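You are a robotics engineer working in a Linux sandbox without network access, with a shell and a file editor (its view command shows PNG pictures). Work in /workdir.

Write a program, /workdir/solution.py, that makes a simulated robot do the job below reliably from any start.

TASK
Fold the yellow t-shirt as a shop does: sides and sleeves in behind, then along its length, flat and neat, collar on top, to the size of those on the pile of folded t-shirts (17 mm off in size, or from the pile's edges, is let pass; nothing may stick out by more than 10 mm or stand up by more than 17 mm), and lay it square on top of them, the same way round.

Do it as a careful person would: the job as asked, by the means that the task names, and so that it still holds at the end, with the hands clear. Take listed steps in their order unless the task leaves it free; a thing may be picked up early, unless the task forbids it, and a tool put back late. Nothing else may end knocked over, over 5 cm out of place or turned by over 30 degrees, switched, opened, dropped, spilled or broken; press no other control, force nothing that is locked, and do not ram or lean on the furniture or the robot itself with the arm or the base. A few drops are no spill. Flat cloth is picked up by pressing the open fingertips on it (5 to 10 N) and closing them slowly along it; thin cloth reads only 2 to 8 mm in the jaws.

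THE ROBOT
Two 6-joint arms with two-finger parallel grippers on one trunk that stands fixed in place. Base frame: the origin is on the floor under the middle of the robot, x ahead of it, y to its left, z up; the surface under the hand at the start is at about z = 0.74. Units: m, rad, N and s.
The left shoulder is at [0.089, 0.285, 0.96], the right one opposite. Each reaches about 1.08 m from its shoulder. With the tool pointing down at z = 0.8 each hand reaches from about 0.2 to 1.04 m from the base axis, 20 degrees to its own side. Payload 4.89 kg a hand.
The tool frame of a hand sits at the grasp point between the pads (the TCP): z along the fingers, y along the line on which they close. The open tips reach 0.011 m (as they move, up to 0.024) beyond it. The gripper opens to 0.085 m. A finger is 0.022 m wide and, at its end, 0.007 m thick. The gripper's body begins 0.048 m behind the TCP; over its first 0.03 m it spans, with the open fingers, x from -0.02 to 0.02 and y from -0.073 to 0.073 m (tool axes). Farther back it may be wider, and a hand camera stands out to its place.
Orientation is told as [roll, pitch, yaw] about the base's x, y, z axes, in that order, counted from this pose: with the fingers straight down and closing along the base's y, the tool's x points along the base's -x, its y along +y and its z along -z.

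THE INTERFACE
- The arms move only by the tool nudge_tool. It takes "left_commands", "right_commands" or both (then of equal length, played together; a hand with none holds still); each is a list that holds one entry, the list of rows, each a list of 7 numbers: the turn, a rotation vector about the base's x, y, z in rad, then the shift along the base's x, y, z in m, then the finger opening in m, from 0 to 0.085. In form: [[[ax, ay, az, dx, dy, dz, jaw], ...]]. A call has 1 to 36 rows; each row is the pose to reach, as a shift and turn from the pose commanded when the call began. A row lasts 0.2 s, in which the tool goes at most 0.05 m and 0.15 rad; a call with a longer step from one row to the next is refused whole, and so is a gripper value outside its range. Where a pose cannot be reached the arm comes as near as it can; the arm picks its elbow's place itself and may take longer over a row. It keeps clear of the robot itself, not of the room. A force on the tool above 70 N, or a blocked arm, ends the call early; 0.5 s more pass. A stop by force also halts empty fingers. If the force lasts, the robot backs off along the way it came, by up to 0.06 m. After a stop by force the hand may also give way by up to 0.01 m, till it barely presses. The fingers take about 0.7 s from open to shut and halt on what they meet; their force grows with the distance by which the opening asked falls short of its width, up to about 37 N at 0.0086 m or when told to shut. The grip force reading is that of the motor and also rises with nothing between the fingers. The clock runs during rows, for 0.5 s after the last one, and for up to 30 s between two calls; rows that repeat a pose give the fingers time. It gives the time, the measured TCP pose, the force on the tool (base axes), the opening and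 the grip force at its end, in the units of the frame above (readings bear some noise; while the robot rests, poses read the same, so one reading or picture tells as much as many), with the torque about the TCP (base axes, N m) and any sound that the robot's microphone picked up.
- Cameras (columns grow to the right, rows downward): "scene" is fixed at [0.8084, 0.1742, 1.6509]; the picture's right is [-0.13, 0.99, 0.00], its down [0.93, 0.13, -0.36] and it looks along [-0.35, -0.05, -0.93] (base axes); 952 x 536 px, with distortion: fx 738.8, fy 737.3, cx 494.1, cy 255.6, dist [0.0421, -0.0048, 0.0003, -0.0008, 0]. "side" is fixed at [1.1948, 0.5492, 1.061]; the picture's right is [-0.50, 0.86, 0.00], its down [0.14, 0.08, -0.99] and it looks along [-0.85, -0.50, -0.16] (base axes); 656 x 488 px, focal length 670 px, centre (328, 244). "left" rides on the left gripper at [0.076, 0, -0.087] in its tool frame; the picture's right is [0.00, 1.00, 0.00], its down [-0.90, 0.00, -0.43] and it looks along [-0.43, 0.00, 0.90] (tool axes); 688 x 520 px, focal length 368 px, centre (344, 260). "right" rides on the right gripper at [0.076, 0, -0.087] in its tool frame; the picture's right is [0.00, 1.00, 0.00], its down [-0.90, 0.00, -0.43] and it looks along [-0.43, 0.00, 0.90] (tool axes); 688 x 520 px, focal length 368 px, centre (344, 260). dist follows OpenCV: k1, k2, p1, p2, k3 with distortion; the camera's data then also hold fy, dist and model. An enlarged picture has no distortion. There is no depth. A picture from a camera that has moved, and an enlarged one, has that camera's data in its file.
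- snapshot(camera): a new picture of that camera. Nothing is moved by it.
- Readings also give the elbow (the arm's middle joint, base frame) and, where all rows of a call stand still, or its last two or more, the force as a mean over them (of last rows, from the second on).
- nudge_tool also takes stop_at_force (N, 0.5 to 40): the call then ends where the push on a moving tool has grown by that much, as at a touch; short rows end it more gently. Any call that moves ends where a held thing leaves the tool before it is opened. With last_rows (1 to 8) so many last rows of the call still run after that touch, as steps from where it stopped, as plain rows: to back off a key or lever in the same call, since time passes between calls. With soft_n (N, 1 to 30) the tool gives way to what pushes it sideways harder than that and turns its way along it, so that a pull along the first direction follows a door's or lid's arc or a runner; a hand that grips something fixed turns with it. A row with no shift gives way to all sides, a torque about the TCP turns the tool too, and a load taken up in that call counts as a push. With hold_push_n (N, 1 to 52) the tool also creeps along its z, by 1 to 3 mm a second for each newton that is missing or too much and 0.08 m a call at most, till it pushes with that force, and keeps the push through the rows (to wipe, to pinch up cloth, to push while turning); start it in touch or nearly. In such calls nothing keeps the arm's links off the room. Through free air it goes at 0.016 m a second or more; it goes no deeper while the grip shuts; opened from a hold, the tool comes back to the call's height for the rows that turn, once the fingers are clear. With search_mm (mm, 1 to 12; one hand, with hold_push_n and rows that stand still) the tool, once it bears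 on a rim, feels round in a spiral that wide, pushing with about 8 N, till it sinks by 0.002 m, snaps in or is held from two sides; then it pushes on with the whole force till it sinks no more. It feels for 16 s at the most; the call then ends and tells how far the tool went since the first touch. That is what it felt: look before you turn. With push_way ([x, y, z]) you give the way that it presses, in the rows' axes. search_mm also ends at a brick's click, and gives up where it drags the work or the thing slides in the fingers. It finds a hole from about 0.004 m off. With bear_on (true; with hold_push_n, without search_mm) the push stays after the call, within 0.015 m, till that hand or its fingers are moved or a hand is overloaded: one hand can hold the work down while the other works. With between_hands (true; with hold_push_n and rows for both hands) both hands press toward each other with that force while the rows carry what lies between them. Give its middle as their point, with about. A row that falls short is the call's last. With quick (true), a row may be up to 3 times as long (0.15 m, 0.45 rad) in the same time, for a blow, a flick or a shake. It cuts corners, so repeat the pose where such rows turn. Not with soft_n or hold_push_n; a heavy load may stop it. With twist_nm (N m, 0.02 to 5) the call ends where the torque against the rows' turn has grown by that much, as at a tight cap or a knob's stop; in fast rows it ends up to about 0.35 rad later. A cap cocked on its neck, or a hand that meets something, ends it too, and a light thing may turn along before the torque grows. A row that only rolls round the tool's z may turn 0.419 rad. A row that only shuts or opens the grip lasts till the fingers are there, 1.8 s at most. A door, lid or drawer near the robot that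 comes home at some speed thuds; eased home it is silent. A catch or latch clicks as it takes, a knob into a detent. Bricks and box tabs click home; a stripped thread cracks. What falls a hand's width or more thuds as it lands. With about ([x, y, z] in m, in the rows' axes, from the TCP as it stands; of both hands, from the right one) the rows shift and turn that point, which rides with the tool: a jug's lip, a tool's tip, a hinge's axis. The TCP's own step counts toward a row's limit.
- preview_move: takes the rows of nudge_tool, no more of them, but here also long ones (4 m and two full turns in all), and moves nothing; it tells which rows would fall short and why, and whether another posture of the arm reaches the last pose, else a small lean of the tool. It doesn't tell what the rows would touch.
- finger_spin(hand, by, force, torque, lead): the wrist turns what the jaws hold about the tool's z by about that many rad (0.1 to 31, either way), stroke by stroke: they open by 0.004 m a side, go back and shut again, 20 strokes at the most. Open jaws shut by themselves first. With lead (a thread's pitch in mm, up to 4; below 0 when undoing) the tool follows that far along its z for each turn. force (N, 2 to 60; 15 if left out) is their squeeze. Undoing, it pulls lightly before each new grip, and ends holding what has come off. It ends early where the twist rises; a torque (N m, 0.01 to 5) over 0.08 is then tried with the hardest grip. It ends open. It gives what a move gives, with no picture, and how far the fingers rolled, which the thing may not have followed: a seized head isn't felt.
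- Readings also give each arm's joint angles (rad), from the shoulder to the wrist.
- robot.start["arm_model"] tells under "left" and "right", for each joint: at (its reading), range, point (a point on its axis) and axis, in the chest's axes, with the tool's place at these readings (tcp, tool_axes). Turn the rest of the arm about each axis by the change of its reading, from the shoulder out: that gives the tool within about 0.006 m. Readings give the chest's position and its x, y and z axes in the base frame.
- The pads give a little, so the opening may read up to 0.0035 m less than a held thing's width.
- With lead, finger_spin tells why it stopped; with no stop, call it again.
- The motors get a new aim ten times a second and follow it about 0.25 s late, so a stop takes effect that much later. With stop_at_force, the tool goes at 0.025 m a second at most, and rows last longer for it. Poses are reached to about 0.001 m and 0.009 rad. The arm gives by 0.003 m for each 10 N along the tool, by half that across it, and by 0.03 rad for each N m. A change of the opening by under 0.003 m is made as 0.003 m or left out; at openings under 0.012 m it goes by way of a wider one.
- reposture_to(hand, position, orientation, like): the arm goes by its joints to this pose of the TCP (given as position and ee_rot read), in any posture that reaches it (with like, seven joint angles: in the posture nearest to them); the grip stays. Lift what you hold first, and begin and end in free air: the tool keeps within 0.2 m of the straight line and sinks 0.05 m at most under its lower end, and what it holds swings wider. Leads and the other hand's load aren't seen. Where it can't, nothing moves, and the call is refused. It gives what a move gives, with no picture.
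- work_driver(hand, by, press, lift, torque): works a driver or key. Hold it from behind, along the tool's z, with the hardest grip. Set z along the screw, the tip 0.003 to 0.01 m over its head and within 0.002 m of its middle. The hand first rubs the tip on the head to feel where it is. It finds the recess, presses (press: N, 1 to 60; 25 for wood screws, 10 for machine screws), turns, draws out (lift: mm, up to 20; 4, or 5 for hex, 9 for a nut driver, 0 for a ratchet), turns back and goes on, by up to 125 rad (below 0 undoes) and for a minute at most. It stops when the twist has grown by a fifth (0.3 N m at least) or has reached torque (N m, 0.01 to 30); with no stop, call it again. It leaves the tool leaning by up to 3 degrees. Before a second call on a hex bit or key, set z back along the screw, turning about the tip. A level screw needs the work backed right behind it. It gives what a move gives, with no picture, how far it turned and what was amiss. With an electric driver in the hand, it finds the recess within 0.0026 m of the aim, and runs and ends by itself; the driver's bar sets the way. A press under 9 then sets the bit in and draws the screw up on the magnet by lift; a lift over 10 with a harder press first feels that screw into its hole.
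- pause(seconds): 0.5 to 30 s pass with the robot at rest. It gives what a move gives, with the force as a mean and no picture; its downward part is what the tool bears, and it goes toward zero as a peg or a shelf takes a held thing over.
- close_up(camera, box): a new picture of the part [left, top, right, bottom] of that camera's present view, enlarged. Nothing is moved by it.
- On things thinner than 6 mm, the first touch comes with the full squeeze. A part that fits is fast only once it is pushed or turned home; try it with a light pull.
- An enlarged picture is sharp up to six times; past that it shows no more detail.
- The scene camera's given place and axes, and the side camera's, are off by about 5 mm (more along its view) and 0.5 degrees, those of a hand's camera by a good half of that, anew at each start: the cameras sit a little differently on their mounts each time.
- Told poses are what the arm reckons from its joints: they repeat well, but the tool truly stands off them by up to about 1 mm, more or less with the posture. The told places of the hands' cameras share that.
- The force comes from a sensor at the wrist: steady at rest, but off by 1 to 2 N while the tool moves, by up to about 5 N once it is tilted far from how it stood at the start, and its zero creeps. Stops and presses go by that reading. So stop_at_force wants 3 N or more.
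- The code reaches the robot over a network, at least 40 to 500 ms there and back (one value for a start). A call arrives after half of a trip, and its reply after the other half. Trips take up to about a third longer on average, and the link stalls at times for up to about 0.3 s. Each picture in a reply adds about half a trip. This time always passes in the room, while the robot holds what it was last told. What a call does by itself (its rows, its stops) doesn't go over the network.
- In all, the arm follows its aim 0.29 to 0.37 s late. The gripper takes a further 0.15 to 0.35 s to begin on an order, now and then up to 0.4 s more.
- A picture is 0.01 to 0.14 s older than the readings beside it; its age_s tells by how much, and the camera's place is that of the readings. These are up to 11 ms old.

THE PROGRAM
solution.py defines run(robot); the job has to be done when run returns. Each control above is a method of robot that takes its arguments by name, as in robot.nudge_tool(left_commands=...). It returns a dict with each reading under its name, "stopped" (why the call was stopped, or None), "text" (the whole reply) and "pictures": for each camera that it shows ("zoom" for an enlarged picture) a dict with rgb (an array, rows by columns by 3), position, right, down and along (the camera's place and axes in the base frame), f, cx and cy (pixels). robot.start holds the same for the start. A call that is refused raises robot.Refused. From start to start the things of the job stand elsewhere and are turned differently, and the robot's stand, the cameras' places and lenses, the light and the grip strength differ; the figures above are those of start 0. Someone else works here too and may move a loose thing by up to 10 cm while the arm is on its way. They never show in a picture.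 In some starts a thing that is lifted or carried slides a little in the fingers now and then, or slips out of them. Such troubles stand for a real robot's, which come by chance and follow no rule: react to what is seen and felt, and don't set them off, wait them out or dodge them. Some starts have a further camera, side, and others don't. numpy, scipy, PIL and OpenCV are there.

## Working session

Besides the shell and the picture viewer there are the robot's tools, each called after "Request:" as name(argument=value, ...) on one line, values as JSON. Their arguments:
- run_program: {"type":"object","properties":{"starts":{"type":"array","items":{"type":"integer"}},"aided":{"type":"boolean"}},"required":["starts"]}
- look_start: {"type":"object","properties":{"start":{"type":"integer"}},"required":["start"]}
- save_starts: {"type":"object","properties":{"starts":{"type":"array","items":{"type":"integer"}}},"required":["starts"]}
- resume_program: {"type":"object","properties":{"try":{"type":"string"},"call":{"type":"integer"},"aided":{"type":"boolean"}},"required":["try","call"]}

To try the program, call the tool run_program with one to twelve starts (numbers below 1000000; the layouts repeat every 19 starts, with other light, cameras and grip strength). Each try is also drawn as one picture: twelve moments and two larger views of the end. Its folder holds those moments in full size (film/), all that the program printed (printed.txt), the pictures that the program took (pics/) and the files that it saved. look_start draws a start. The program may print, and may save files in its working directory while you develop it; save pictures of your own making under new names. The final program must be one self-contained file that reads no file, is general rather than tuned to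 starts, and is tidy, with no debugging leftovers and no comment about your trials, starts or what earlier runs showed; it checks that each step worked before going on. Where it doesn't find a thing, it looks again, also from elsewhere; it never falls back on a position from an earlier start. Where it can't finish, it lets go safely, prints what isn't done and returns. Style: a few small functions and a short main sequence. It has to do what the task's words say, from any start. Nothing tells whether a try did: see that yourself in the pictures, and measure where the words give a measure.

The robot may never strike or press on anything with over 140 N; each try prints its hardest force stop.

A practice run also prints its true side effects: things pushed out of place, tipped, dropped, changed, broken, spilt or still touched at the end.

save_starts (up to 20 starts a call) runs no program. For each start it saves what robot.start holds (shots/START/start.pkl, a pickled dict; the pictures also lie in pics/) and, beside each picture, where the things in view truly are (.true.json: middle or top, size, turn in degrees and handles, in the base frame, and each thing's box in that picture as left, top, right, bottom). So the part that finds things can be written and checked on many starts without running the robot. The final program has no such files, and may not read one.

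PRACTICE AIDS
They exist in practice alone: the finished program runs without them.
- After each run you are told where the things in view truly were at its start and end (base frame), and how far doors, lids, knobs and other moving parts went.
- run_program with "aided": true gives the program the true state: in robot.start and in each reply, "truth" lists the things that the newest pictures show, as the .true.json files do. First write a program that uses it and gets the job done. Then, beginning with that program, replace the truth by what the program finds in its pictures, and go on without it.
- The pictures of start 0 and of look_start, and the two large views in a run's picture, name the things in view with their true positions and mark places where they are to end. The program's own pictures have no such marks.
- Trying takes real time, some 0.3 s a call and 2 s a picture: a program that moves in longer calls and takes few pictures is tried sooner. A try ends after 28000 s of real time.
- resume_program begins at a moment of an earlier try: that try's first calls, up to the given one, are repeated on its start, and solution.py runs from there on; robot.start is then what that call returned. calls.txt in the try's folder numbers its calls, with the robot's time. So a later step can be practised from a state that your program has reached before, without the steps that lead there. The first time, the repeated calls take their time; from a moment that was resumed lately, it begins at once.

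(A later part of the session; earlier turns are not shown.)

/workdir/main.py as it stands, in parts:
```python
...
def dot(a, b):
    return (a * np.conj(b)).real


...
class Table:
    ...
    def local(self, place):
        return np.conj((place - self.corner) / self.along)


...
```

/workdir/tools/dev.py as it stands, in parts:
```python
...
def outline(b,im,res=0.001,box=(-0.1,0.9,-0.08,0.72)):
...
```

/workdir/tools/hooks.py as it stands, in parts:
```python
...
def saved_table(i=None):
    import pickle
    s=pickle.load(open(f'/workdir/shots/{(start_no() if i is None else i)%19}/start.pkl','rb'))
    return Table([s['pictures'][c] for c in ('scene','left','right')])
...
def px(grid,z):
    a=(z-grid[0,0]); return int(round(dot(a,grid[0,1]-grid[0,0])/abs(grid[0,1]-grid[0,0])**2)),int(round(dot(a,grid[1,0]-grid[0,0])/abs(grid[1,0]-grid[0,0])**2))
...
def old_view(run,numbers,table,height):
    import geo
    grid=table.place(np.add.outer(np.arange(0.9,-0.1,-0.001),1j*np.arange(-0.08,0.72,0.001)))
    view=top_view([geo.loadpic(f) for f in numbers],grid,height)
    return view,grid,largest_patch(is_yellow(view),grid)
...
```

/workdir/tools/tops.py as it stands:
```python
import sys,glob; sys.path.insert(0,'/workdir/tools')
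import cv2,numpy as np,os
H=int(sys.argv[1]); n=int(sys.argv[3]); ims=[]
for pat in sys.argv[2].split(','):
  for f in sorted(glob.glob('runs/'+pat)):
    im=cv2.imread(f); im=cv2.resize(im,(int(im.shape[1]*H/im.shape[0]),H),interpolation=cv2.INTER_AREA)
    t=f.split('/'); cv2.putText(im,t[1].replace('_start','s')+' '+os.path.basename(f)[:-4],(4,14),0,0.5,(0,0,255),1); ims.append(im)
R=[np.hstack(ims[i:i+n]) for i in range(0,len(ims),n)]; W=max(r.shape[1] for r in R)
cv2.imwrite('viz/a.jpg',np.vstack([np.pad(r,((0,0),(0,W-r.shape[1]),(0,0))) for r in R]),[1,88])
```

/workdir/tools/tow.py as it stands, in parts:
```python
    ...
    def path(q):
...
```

Request:
run_program(starts=[0,1,2,3,4,5,6,7,8,9,10,11], aided=true)

```text
start 0: the program ran to its end; ended at 21 s after 13 calls; force stops 0; side effects: none; picture: runs/024_start0/film.png
truly, at the start (base frame, m): yellow t-shirt middle [0.686, 0.063, 0.766], its own corners (two of the hem, then the upper outer ends) [[0.696, 0.046, 0.741], [0.706, 0.113, 0.741], [0.712, 0.154, 0.745], [0.691, -0.036, 0.741]], the middle of its top edge [0.759, 0.152, 0.741], 24% lying open; folded blue t-shirt middle [0.931, 0.26, 0.771], turned -137.0 degrees
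truly, at the end (base frame, m): yellow t-shirt middle [0.686, 0.063, 0.766], its own corners (two of the hem, then the upper outer ends) [[0.696, 0.046, 0.741], [0.706, 0.113, 0.741], [0.712, 0.154, 0.745], [0.691, -0.036, 0.741]], the middle of its top edge [0.759, 0.152, 0.741], 24% lying open; folded blue t-shirt middle [0.931, 0.26, 0.771], turned -137.0 degrees; folded green t-shirt middle [0.939, 0.254, 0.75], turned -140.0 degrees; cotton reel middle [1.025, 0.522, 0.758], turned 45.0 degrees; needle case middle [1.093, 0.47, 0.768], turned 45.0 degrees

start 1: the program ran to its end; ended at 14 s after 13 calls; force stops 0; side effects: none; picture: runs/024_start1/film.png
truly, at the start (base frame, m): yellow t-shirt middle [0.739, 0.079, 0.766], its own corners (two of the hem, then the upper outer ends) [[0.742, 0.06, 0.741], [0.776, 0.118, 0.741], [0.797, 0.155, 0.745], [0.707, -0.015, 0.741]], the middle of its top edge [0.839, 0.135, 0.741], 24% lying open; folded blue t-shirt middle [0.946, 0.327, 0.771], turned -128.0 degrees
truly, at the end (base frame, m): yellow t-shirt middle [0.739, 0.079, 0.766], its own corners (two of the hem, then the upper outer ends) [[0.742, 0.06, 0.741], [0.776, 0.118, 0.741], [0.797, 0.155, 0.745], [0.707, -0.015, 0.741]], the middle of its top edge [0.839, 0.135, 0.741], 24% lying open; folded blue t-shirt middle [0.946, 0.327, 0.771], turned -128.0 degrees; folded green t-shirt middle [0.961, 0.325, 0.75], turned -131.0 degrees; cotton reel middle [1.06, 0.487, 0.758], turned 45.0 degrees; plastic bobbin middle [1.013, 0.539, 0.746], turned 45.0 degrees; needle case middle [1.128, 0.435, 0.768], turned 45.0 degrees; cotton reel middle [1.101, 0.528, 0.758], turned 45.0 degrees

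start 2: the program crashed; ended at 7 s after 6 calls; force stops 0; side effects: none; picture: runs/024_start2/film.png
truly, at the start (base frame, m): yellow t-shirt middle [0.706, 0.119, 0.766], its own corners (two of the hem, then the upper outer ends) [[0.712, 0.101, 0.741], [0.737, 0.163, 0.741], [0.753, 0.202, 0.745], [0.687, 0.022, 0.741]], the middle of its top edge [0.798, 0.189, 0.741], 24% lying open
truly, at the end (base frame, m): yellow t-shirt middle [0.706, 0.119, 0.766], its own corners (two of the hem, then the upper outer ends) [[0.712, 0.101, 0.741], [0.737, 0.163, 0.741], [0.753, 0.202, 0.745], [0.687, 0.022, 0.741]], the middle of its top edge [0.798, 0.189, 0.741], 24% lying open
Traceback (most recent call last):
  File "solution.py", line 13, in run
    pile=true_pile(arms.table); heap=complex(*truth('yellow')['centre'][:2])
  File "/workdir/tools/hooks.py", line 106, in true_pile
    b=truth('blue'); up=1j*np.exp(1j*np.radians(b['yaw'])); up*=np.sign(dot(up,table.back))
                                                ~^^^^^^^
TypeError: 'NoneType' object is not subscriptable

start 3: the program crashed; ended at 6 s after 6 calls; force stops 0; side effects: none; picture: runs/024_start3/film.png
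truly, at the start (base frame, m): yellow t-shirt middle [0.713, 0.102, 0.766], its own corners (two of the hem, then the upper outer ends) [[0.718, 0.084, 0.741], [0.744, 0.146, 0.741], [0.759, 0.185, 0.745], [0.694, 0.005, 0.741]], the middle of its top edge [0.804, 0.171, 0.741], 24% lying open
truly, at the end (base frame, m): yellow t-shirt middle [0.713, 0.102, 0.766], its own corners (two of the hem, then the upper outer ends) [[0.718, 0.084, 0.741], [0.744, 0.146, 0.741], [0.759, 0.185, 0.745], [0.694, 0.005, 0.741]], the middle of its top edge [0.804, 0.171, 0.741], 24% lying open
Traceback (most recent call last):
  File "solution.py", line 13, in run
    pile=true_pile(arms.table); heap=complex(*truth('yellow')['centre'][:2])
  File "/workdir/tools/hooks.py", line 106, in true_pile
    b=truth('blue'); up=1j*np.exp(1j*np.radians(b['yaw'])); up*=np.sign(dot(up,table.back))
                                                ~^^^^^^^
TypeError: 'NoneType' object is not subscriptable

start 4: the program crashed; ended at 9 s after 6 calls; force stops 0; side effects: none; picture: runs/024_start4/film.png
truly, at the start (base frame, m): yellow t-shirt middle [0.712, -0.006, 0.766], its own corners (two of the hem, then the upper outer ends) [[0.713, -0.025, 0.741], [0.751, 0.03, 0.741], [0.775, 0.065, 0.745], [0.673, -0.097, 0.741]], the middle of its top edge [0.816, 0.043, 0.741], 24% lying open
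truly, at the end (base frame, m): yellow t-shirt middle [0.712, -0.006, 0.766], its own corners (two of the hem, then the upper outer ends) [[0.713, -0.025, 0.741], [0.751, 0.03, 0.741], [0.775, 0.065, 0.745], [0.673, -0.097, 0.741]], the middle of its top edge [0.816, 0.043, 0.741], 24% lying open
Traceback (most recent call last):
  File "solution.py", line 13, in run
    pile=true_pile(arms.table); heap=complex(*truth('yellow')['centre'][:2])
  File "/workdir/tools/hooks.py", line 106, in true_pile
    b=truth('blue'); up=1j*np.exp(1j*np.radians(b['yaw'])); up*=np.sign(dot(up,table.back))
                                                ~^^^^^^^
TypeError: 'NoneType' object is not subscriptable

start 5: the program crashed; ended at 9 s after 6 calls; force stops 0; side effects: none; picture: runs/024_start5/film.png
truly, at the start (base frame, m): yellow t-shirt middle [0.642, -0.463, 0.766], its own corners (two of the hem, then the upper outer ends) [[0.634, -0.479, 0.741], [0.695, -0.452, 0.741], [0.733, -0.434, 0.745], [0.562, -0.521, 0.741]], the middle of its top edge [0.757, -0.474, 0.741], 24% lying open
truly, at the end (base frame, m): yellow t-shirt middle [0.642, -0.463, 0.766], its own corners (two of the hem, then the upper outer ends) [[0.634, -0.479, 0.741], [0.695, -0.452, 0.741], [0.733, -0.434, 0.745], [0.562, -0.521, 0.741]], the middle of its top edge [0.757, -0.474, 0.741], 24% lying open
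Traceback (most recent call last):
  File "solution.py", line 13, in run
    pile=true_pile(arms.table); heap=complex(*truth('yellow')['centre'][:2])
  File "/workdir/tools/hooks.py", line 106, in true_pile
    b=truth('blue'); up=1j*np.exp(1j*np.radians(b['yaw'])); up*=np.sign(dot(up,table.back))
                                                ~^^^^^^^
TypeError: 'NoneType' object is not subscriptable

start 6: the program crashed; ended at 7 s after 6 calls; force stops 0; side effects: none; picture: runs/024_start6/film.png
truly, at the start (base frame, m): yellow t-shirt middle [0.577, -0.101, 0.766], its own corners (two of the hem, then the upper outer ends) [[0.577, -0.12, 0.741], [0.62, -0.069, 0.741], [0.646, -0.036, 0.745], [0.531, -0.189, 0.741]], the middle of its top edge [0.685, -0.062, 0.741], 24% lying open
truly, at the end (base frame, m): yellow t-shirt middle [0.577, -0.101, 0.766], its own corners (two of the hem, then the upper outer ends) [[0.577, -0.12, 0.741], [0.62, -0.069, 0.741], [0.646, -0.036, 0.745], [0.531, -0.189, 0.741]], the middle of its top edge [0.685, -0.062, 0.741], 24% lying open
Traceback (most recent call last):
  File "solution.py", line 13, in run
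    pile=true_pile(arms.table); heap=complex(*truth('yellow')['centre'][:2])
  File "/workdir/tools/hooks.py", line 106, in true_pile
    b=truth('blue'); up=1j*np.exp(1j*np.radians(b['yaw'])); up*=np.sign(dot(up,table.back))
                                                ~^^^^^^^
TypeError: 'NoneType' object is not subscriptable

start 7: the program crashed; ended at 8 s after 6 calls; force stops 0; side effects: none; picture: runs/024_start7/film.png
truly, at the start (base frame, m): yellow t-shirt middle [0.575, -0.216, 0.766], its own corners (two of the hem, then the upper outer ends) [[0.563, -0.231, 0.741], [0.629, -0.218, 0.741], [0.67, -0.21, 0.745], [0.484, -0.254, 0.741]], the middle of its top edge [0.684, -0.255, 0.741], 24% lying open
truly, at the end (base frame, m): yellow t-shirt middle [0.575, -0.216, 0.766], its own corners (two of the hem, then the upper outer ends) [[0.563, -0.231, 0.741], [0.629, -0.218, 0.741], [0.67, -0.21, 0.745], [0.484, -0.254, 0.741]], the middle of its top edge [0.684, -0.255, 0.741], 24% lying open
Traceback (most recent call last):
  File "solution.py", line 13, in run
    pile=true_pile(arms.table); heap=complex(*truth('yellow')['centre'][:2])
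  File "/workdir/tools/hooks.py", line 106, in true_pile
    b=truth('blue'); up=1j*np.exp(1j*np.radians(b['yaw'])); up*=np.sign(dot(up,table.back))
                                                ~^^^^^^^
TypeError: 'NoneType' object is not subscriptable

start 8: the program crashed; ended at 7 s after 6 calls; force stops 0; side effects: none; picture: runs/024_start8/film.png
truly, at the start (base frame, m): yellow t-shirt middle [0.655, -0.515, 0.766], its own corners (two of the hem, then the upper outer ends) [[0.657, -0.534, 0.741], [0.695, -0.479, 0.741], [0.719, -0.444, 0.745], [0.616, -0.606, 0.741]], the middle of its top edge [0.76, -0.467, 0.741], 24% lying open
truly, at the end (base frame, m): yellow t-shirt middle [0.655, -0.515, 0.766], its own corners (two of the hem, then the upper outer ends) [[0.657, -0.534, 0.741], [0.695, -0.479, 0.741], [0.719, -0.444, 0.745], [0.616, -0.606, 0.741]], the middle of its top edge [0.76, -0.467, 0.741], 24% lying open
Traceback (most recent call last):
  File "solution.py", line 13, in run
    pile=true_pile(arms.table); heap=complex(*truth('yellow')['centre'][:2])
  File "/workdir/tools/hooks.py", line 106, in true_pile
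    b=truth('blue'); up=1j*np.exp(1j*np.radians(b['yaw'])); up*=np.sign(dot(up,table.back))
                                                ~^^^^^^^
TypeError: 'NoneType' object is not subscriptable

start 9: the program crashed; ended at 8 s after 6 calls; force stops 0; side effects: none; picture: runs/024_start9/film.png
truly, at the start (base frame, m): yellow t-shirt middle [0.603, -0.528, 0.766], its own corners (two of the hem, then the upper outer ends) [[0.591, -0.543, 0.741], [0.657, -0.53, 0.741], [0.698, -0.522, 0.745], [0.512, -0.566, 0.741]], the middle of its top edge [0.712, -0.567, 0.741], 24% lying open
truly, at the end (base frame, m): yellow t-shirt middle [0.603, -0.528, 0.766], its own corners (two of the hem, then the upper outer ends) [[0.591, -0.543, 0.741], [0.657, -0.53, 0.741], [0.698, -0.522, 0.745], [0.512, -0.566, 0.741]], the middle of its top edge [0.712, -0.567, 0.741], 24% lying open
Traceback (most recent call last):
  File "solution.py", line 13, in run
    pile=true_pile(arms.table); heap=complex(*truth('yellow')['centre'][:2])
  File "/workdir/tools/hooks.py", line 106, in true_pile
    b=truth('blue'); up=1j*np.exp(1j*np.radians(b['yaw'])); up*=np.sign(dot(up,table.back))
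                                                ~^^^^^^^
TypeError: 'NoneType' object is not subscriptable

start 10: the program crashed; ended at 8 s after 6 calls; force stops 0; side effects: none; picture: runs/024_start10/film.png
truly, at the start (base frame, m): yellow t-shirt middle [0.639, 0.127, 0.766], its own corners (two of the hem, then the upper outer ends) [[0.65, 0.111, 0.741], [0.654, 0.178, 0.741], [0.656, 0.22, 0.745], [0.653, 0.029, 0.741]], the middle of its top edge [0.703, 0.222, 0.741], 24% lying open
truly, at the end (base frame, m): yellow t-shirt middle [0.639, 0.127, 0.766], its own corners (two of the hem, then the upper outer ends) [[0.65, 0.111, 0.741], [0.654, 0.178, 0.741], [0.656, 0.22, 0.745], [0.653, 0.029, 0.741]], the middle of its top edge [0.703, 0.222, 0.741], 24% lying open
Traceback (most recent call last):
  File "solution.py", line 13, in run
    pile=true_pile(arms.table); heap=complex(*truth('yellow')['centre'][:2])
  File "/workdir/tools/hooks.py", line 106, in true_pile
    b=truth('blue'); up=1j*np.exp(1j*np.radians(b['yaw'])); up*=np.sign(dot(up,table.back))
                                                ~^^^^^^^
TypeError: 'NoneType' object is not subscriptable

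start 11: the program ran to its end; ended at 17 s after 13 calls; force stops 0; side effects: none; picture: runs/024_start11/film.png
truly, at the start (base frame, m): yellow t-shirt middle [0.743, -0.036, 0.766], its own corners (two of the hem, then the upper outer ends) [[0.752, -0.053, 0.741], [0.766, 0.013, 0.741], [0.774, 0.054, 0.745], [0.742, -0.135, 0.741]], the middle of its top edge [0.821, 0.049, 0.741], 24% lying open; folded blue t-shirt middle [0.923, 0.245, 0.771], turned -149.0 degrees; folded green t-shirt middle [0.93, 0.238, 0.75], turned -152.0 degrees
truly, at the end (base frame, m): yellow t-shirt middle [0.743, -0.036, 0.766], its own corners (two of the hem, then the upper outer ends) [[0.752, -0.053, 0.741], [0.766, 0.013, 0.741], [0.774, 0.054, 0.745], [0.742, -0.135, 0.741]], the middle of its top edge [0.821, 0.049, 0.741], 24% lying open; folded blue t-shirt middle [0.923, 0.245, 0.771], turned -149.0 degrees; folded green t-shirt middle [0.93, 0.238, 0.75], turned -152.0 degrees
```

```bash
cd /workdir && ls runs/024_start0/pics runs/024_start2/pics | tr '\n' ' '; python3 tools/tops.py 300 '024_start[2-7]/pics/006*.png,024_start0/pics/0[01][1-9]*.png' 5
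```

```text
runs/024_start0/pics: 000_left.json 000_left.png 000_right.json 000_right.png 000_scene.json 000_scene.png 000_side.json 000_side.png 002_right.json 002_right.png 005_right.json 005_right.png 007_right.json 007_right.png 010_left.json 010_left.png 011_zoom.json 011_zoom.png 013_left.json 013_left.png 016_left.json 016_left.png  runs/024_start2/pics: 000_left.json 000_left.png 000_right.json 000_right.png 000_scene.json 000_scene.png 000_side.json 000_side.png 002_right.json 002_right.png 004_right.json 004_right.png 007_right.json 007_right.png 
```

View /workdir/viz/a.jpg

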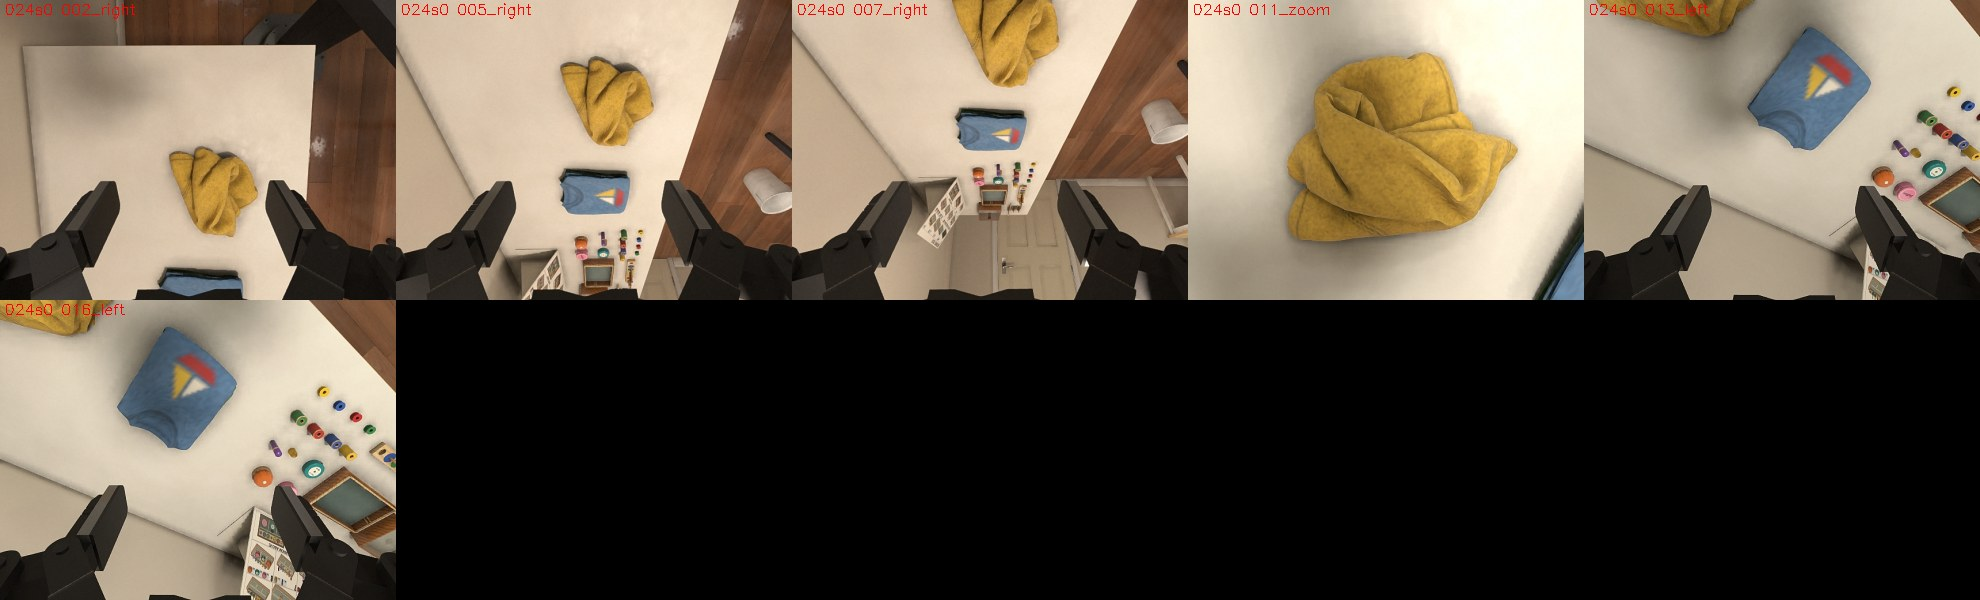

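```bash
cd /workdir && python3 tools/tops.py 520 '024_start0/pics/*zoom.png,024_start1/pics/*zoom.png,024_start11/pics/*zoom.png' 3
```

```text
(no output)
```

View /workdir/viz/a.jpg

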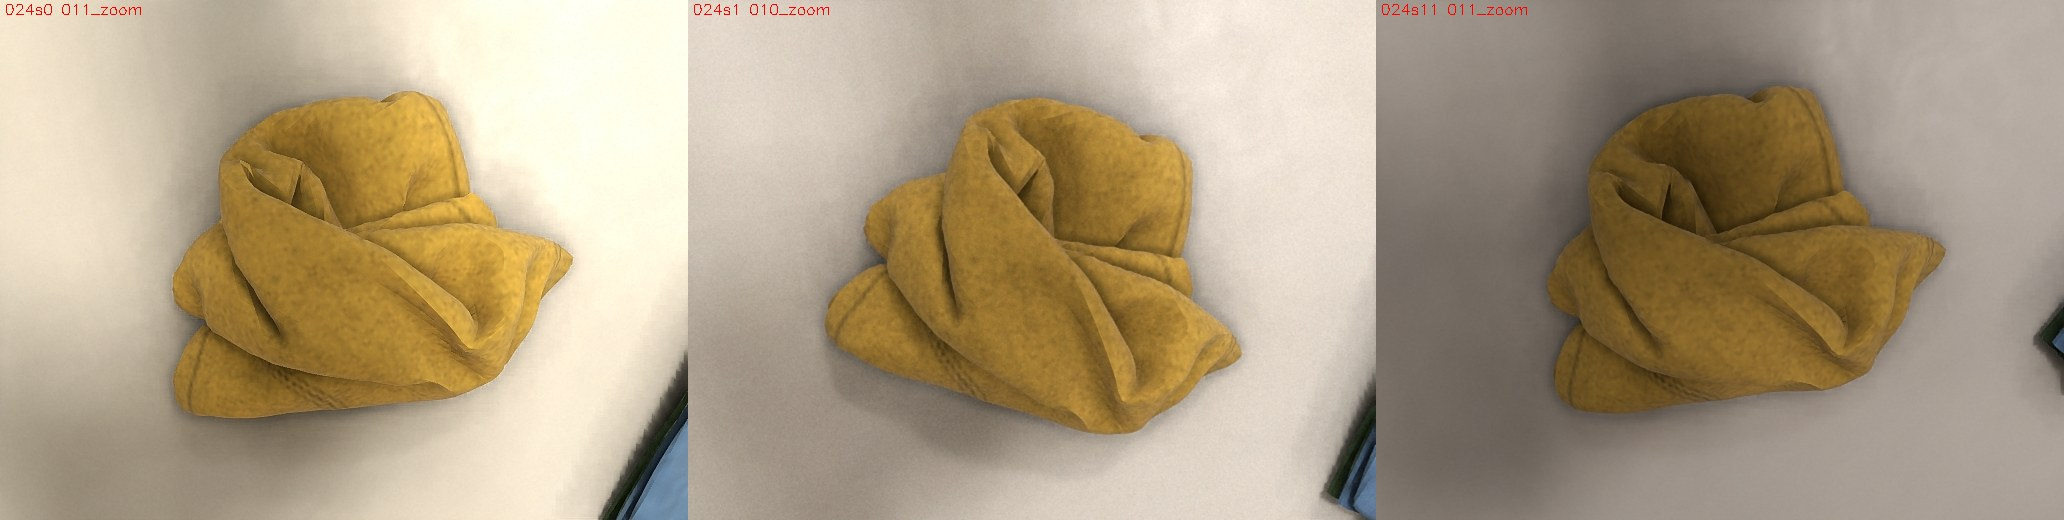

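```bash
cd /workdir && cat > /tmp/t_hem.py <<'EOF'
import sys,glob,re; sys.path[:0]=['/workdir/tools','/workdir']
from hooks import *
import geo
def hemmed(view,grid,patch):
    """How clearly a line of stitches runs beside each point of the outline."""
    light=np.log(1+view[...,:2].sum(2).astype(np.float32))
    places=patch.points[:,None]-np.arange(0.001,0.024,0.001)*patch.normals[:,None]
    row,column=(dot(places-grid[0,0],step)/abs(step)**2 for step in (grid[1,0]-grid[0,0],grid[0,1]-grid[0,0]))
    band=cv2.remap(light,column.astype(np.float32),row.astype(np.float32),cv2.INTER_LINEAR)
    valley=np.minimum(band[:,:-6],band[:,6:])-band[:,3:-3]
    valley=np.minimum(valley,0.12)
    valley=np.maximum.reduce([valley[:,1:-1],valley[:,2:],valley[:,:-2]])
    return gaussian_filter1d(valley,8,axis=0,mode='wrap').max(1)
ims=[]
for d in sorted(glob.glob('runs/024*'))+sorted(glob.glob('runs/019*')):
    st=int(d.split('start')[1]); T=saved_table(st)
    P=[f for f in sorted(glob.glob(d+'/pics/*right.png')) if '/000_' not in f][:2]
    view,grid,patch=old_view(d,P,T,0.004)
    s=hemmed(view,grid,patch); n=len(patch.points)
    bulge=dot(2*patch.points-np.roll(patch.points,25)-np.roll(patch.points,-25),patch.normals)
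    corners=[k for k in range(n) if bulge[k]>0.008 and bulge[k]==bulge[np.arange(k-20,k+21)%n].max()]
    im=view.copy(); x,y=px(grid,patch.centre)
    for k in range(0,n,3): cv2.circle(im,px(grid,patch.points[k]+0.004*patch.normals[k]+0.15*max(0,s[k])*patch.normals[k]),1,(255,0,0),-1)
    for k in corners:
        cv2.putText(im,'%d/%d'%(1000*bulge[k],1000*s[np.arange(k-25,k+26)%n].max()),px(grid,patch.points[k]-0.02*T.back),0,0.4,(0,0,255),1)
    ims.append(np.pad(im,((170,170),(170,170),(0,0)))[y:y+340,x:x+340,::-1])
cv2.imwrite('viz/a.jpg',np.vstack([np.hstack(ims[i:i+6]) for i in range(0,18,6)]),[1,92])
EOF
python3 /tmp/t_hem.py
```

```text
(no output)
```

View /workdir/viz/a.jpg

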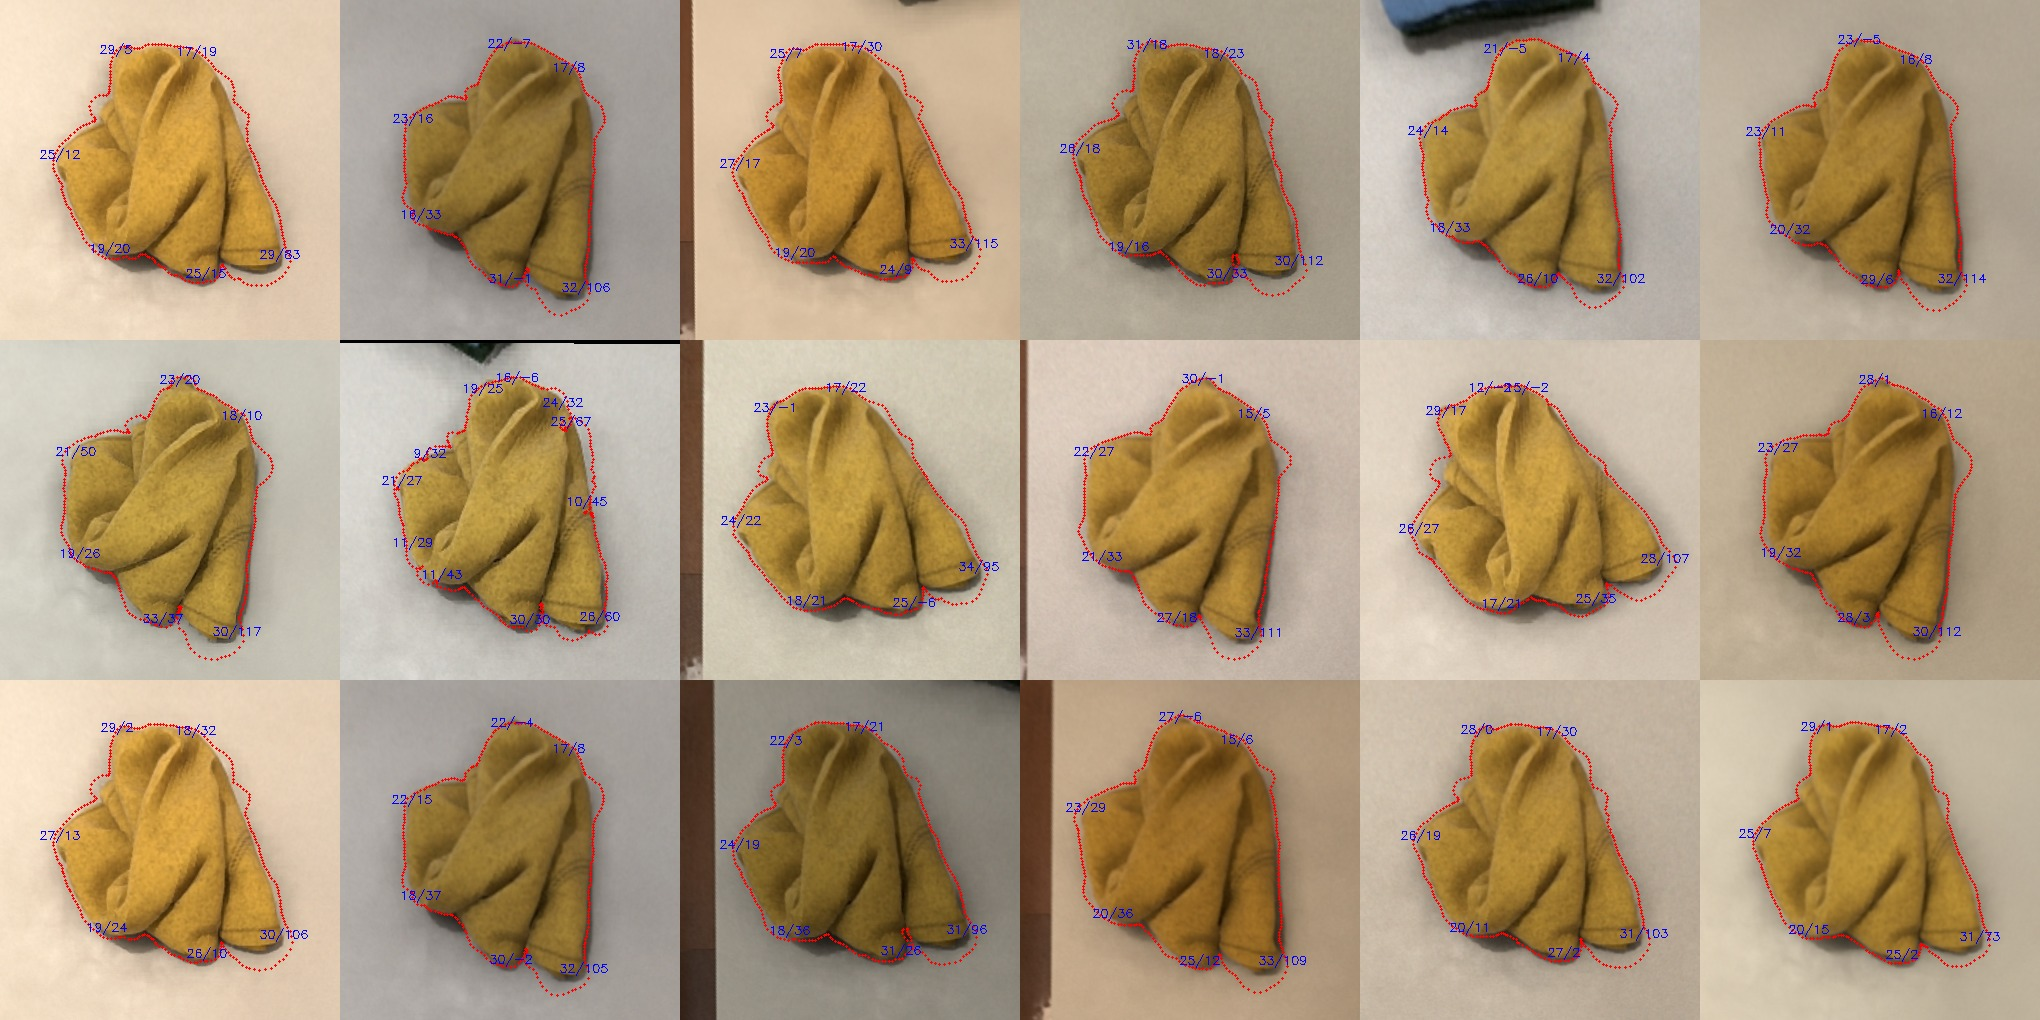

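```bash
cd /workdir && cat > /tmp/t_col.py <<'EOF'
import sys,glob,re; sys.path[:0]=['/workdir/tools','/workdir']
from hooks import *
import geo
for d in sorted(glob.glob('runs/024*'))+sorted(glob.glob('runs/019*'))+sorted(glob.glob('runs/017*')):
    st=int(d.split('start')[1]); T=saved_table(st)
    P=[f for f in sorted(glob.glob(d+'/pics/*right.png')) if '/000_' not in f][:2]
    view,grid,patch=old_view(d,P,T,0.004)
    L=np.log(cv2.GaussianBlur(view,(0,0),1).astype(float)+4); y=L[...,1]-L[...,2]; r=L[...,0]-L[...,1]
    loc=T.local(grid); m=patch.filled.astype(np.uint8)
    inner=cv2.erode(m,np.ones((7,7)))>0; ring=(cv2.dilate(m,np.ones((25,25)))>0)&~(cv2.dilate(m,np.ones((7,7)))>0)&(loc.imag>0.01)
    tab=(loc.real>0.02)&(loc.real<0.5)&(loc.imag>0.02)&(loc.imag<0.6)&~patch.filled
    floor=(loc.real<-0.02)&(loc.imag>0.1)&(loc.imag<0.5)&(view.sum(2)>0)
    f=lambda a,m:np.percentile(a[m],[1,50,99]).round(2)
    print(d[5:],'g/b yellow',f(y,inner),'ring',f(y,ring),'table',np.median(y[tab]).round(2),'floor',f(y,floor),'| r/g yellow',f(r,inner),'table',np.median(r[tab]).round(2),'floor',f(r,floor))
EOF
python3 /tmp/t_col.py
```

```text
024_start0 g/b yellow [0.67 0.88 1.12] ring [0.11 0.13 0.19] table 0.13 floor [0.1  0.41 0.5 ] | r/g yellow [0.25 0.28 0.38] table 0.1 floor [0.08 0.42 0.49]
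024_start1 g/b yellow [0.57 0.78 1.02] ring [0.02 0.04 0.22] table 0.03 floor [0.   0.31 0.39] | r/g yellow [0.19 0.23 0.31] table 0.04 floor [0.02 0.36 0.42]
024_start10 g/b yellow [0.71 0.94 1.23] ring [0.16 0.18 0.21] table 0.17 floor [0.13 0.47 0.56] | r/g yellow [0.28 0.32 0.41] table 0.12 floor [0.1  0.44 0.51]
024_start11 g/b yellow [0.67 0.86 1.08] ring [0.1  0.12 0.19] table 0.11 floor [0.1  0.39 0.52] | r/g yellow [0.23 0.26 0.33] table 0.06 floor [0.06 0.39 0.46]
024_start2 g/b yellow [0.57 0.78 0.98] ring [0.02 0.05 0.26] table 0.05 floor [0.   0.31 0.42] | r/g yellow [0.19 0.23 0.3 ] table 0.04 floor [0.02 0.35 0.43]
024_start3 g/b yellow [0.65 0.87 1.12] ring [0.1  0.12 0.2 ] table 0.11 floor [0.07 0.4  0.5 ] | r/g yellow [0.24 0.27 0.34] table 0.07 floor [0.05 0.39 0.46]
024_start4 g/b yellow [0.62 0.81 0.99] ring [0.05 0.07 0.19] table 0.07 floor [0.04 0.35 0.44] | r/g yellow [0.18 0.21 0.27] table 0.02 floor [0.   0.34 0.41]
024_start5 g/b yellow [0.56 0.77 0.99] ring [0.02 0.04 0.39] table 0.04 floor [-0.03  0.25  0.42] | r/g yellow [0.17 0.21 0.29] table 0.02 floor [-0.02  0.28  0.39]
024_start6 g/b yellow [0.64 0.84 1.07] ring [0.09 0.11 0.22] table 0.11 floor [0.05 0.14 0.49] | r/g yellow [0.19 0.23 0.31] table 0.04 floor [0.   0.09 0.42]
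024_start7 g/b yellow [0.62 0.82 1.06] ring [0.06 0.08 0.17] table 0.08 floor [0.   0.13 0.5 ] | r/g yellow [0.23 0.27 0.36] table 0.08 floor [0.05 0.16 0.49]
024_start8 g/b yellow [0.63 0.83 0.96] ring [0.08 0.09 0.23] table 0.09 floor [0.05 0.36 0.47] | r/g yellow [0.22 0.25 0.31] table 0.07 floor [0.05 0.37 0.45]
024_start9 g/b yellow [0.72 0.93 1.19] ring [0.15 0.17 0.22] table 0.16 floor [0.14 0.45 0.66] | r/g yellow [0.26 0.3  0.36] table 0.09 floor [0.08 0.4  0.49]
019_start0 g/b yellow [0.67 0.88 1.15] ring [0.11 0.13 0.2 ] table 0.13 floor [0.1  0.41 0.5 ] | r/g yellow [0.25 0.28 0.38] table 0.1 floor [0.08 0.42 0.49]
019_start1 g/b yellow [0.57 0.78 1.03] ring [0.02 0.04 0.22] table 0.03 floor [0.   0.31 0.39] | r/g yellow [0.2  0.23 0.31] table 0.04 floor [0.02 0.35 0.41]
019_start14 g/b yellow [0.63 0.87 1.22] ring [0.07 0.09 0.2 ] table 0.09 floor [0.05 0.39 0.51] | r/g yellow [0.2  0.24 0.34] table 0.04 floor [0.   0.37 0.45]
019_start15 g/b yellow [0.74 0.98 1.28] ring [0.18 0.2  0.27] table 0.2 floor [0.18 0.52 0.67] | r/g yellow [0.31 0.35 0.42] table 0.14 floor [0.14 0.47 0.55]
019_start19 g/b yellow [0.68 0.88 1.08] ring [0.1  0.12 0.19] table 0.11 floor [0.08 0.41 0.52] | r/g yellow [0.23 0.26 0.35] table 0.08 floor [0.05 0.4  0.48]
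019_start38 g/b yellow [0.69 0.89 1.04] ring [0.11 0.13 0.22] table 0.13 floor [0.09 0.41 0.5 ] | r/g yellow [0.22 0.26 0.33] table 0.06 floor [0.05 0.38 0.46]
017_start0 g/b yellow [0.68 0.89 1.12] ring [0.11 0.13 0.2 ] table 0.13 floor [0.1  0.41 0.5 ] | r/g yellow [0.25 0.28 0.38] table 0.1 floor [0.08 0.42 0.49]
017_start19 g/b yellow [0.67 0.88 1.08] ring [0.1  0.12 0.2 ] table 0.11 floor [0.08 0.41 0.52] | r/g yellow [0.23 0.26 0.35] table 0.08 floor [0.05 0.4  0.48]
017_start22 g/b yellow [0.68 0.9  1.19] ring [0.12 0.13 0.21] table 0.13 floor [0.1  0.43 0.52] | r/g yellow [0.25 0.28 0.37] table 0.09 floor [0.09 0.42 0.49]
017_start3 g/b yellow [0.65 0.86 1.1 ] ring [0.1  0.12 0.2 ] table 0.11 floor [0.07 0.41 0.51] | r/g yellow [0.24 0.27 0.34] table 0.07 floor [0.05 0.39 0.47]
017_start38 g/b yellow [0.69 0.89 1.05] ring [0.11 0.13 0.22] table 0.13 floor [0.09 0.41 0.5 ] | r/g yellow [0.22 0.26 0.33] table 0.06 floor [0.05 0.38 0.45]
017_start41 g/b yellow [0.62 0.84 1.11] ring [0.08 0.09 0.24] table 0.09 floor [0.05 0.36 0.44] | r/g yellow [0.17 0.2  0.28] table 0.01 floor [-0.02  0.33  0.39]
```

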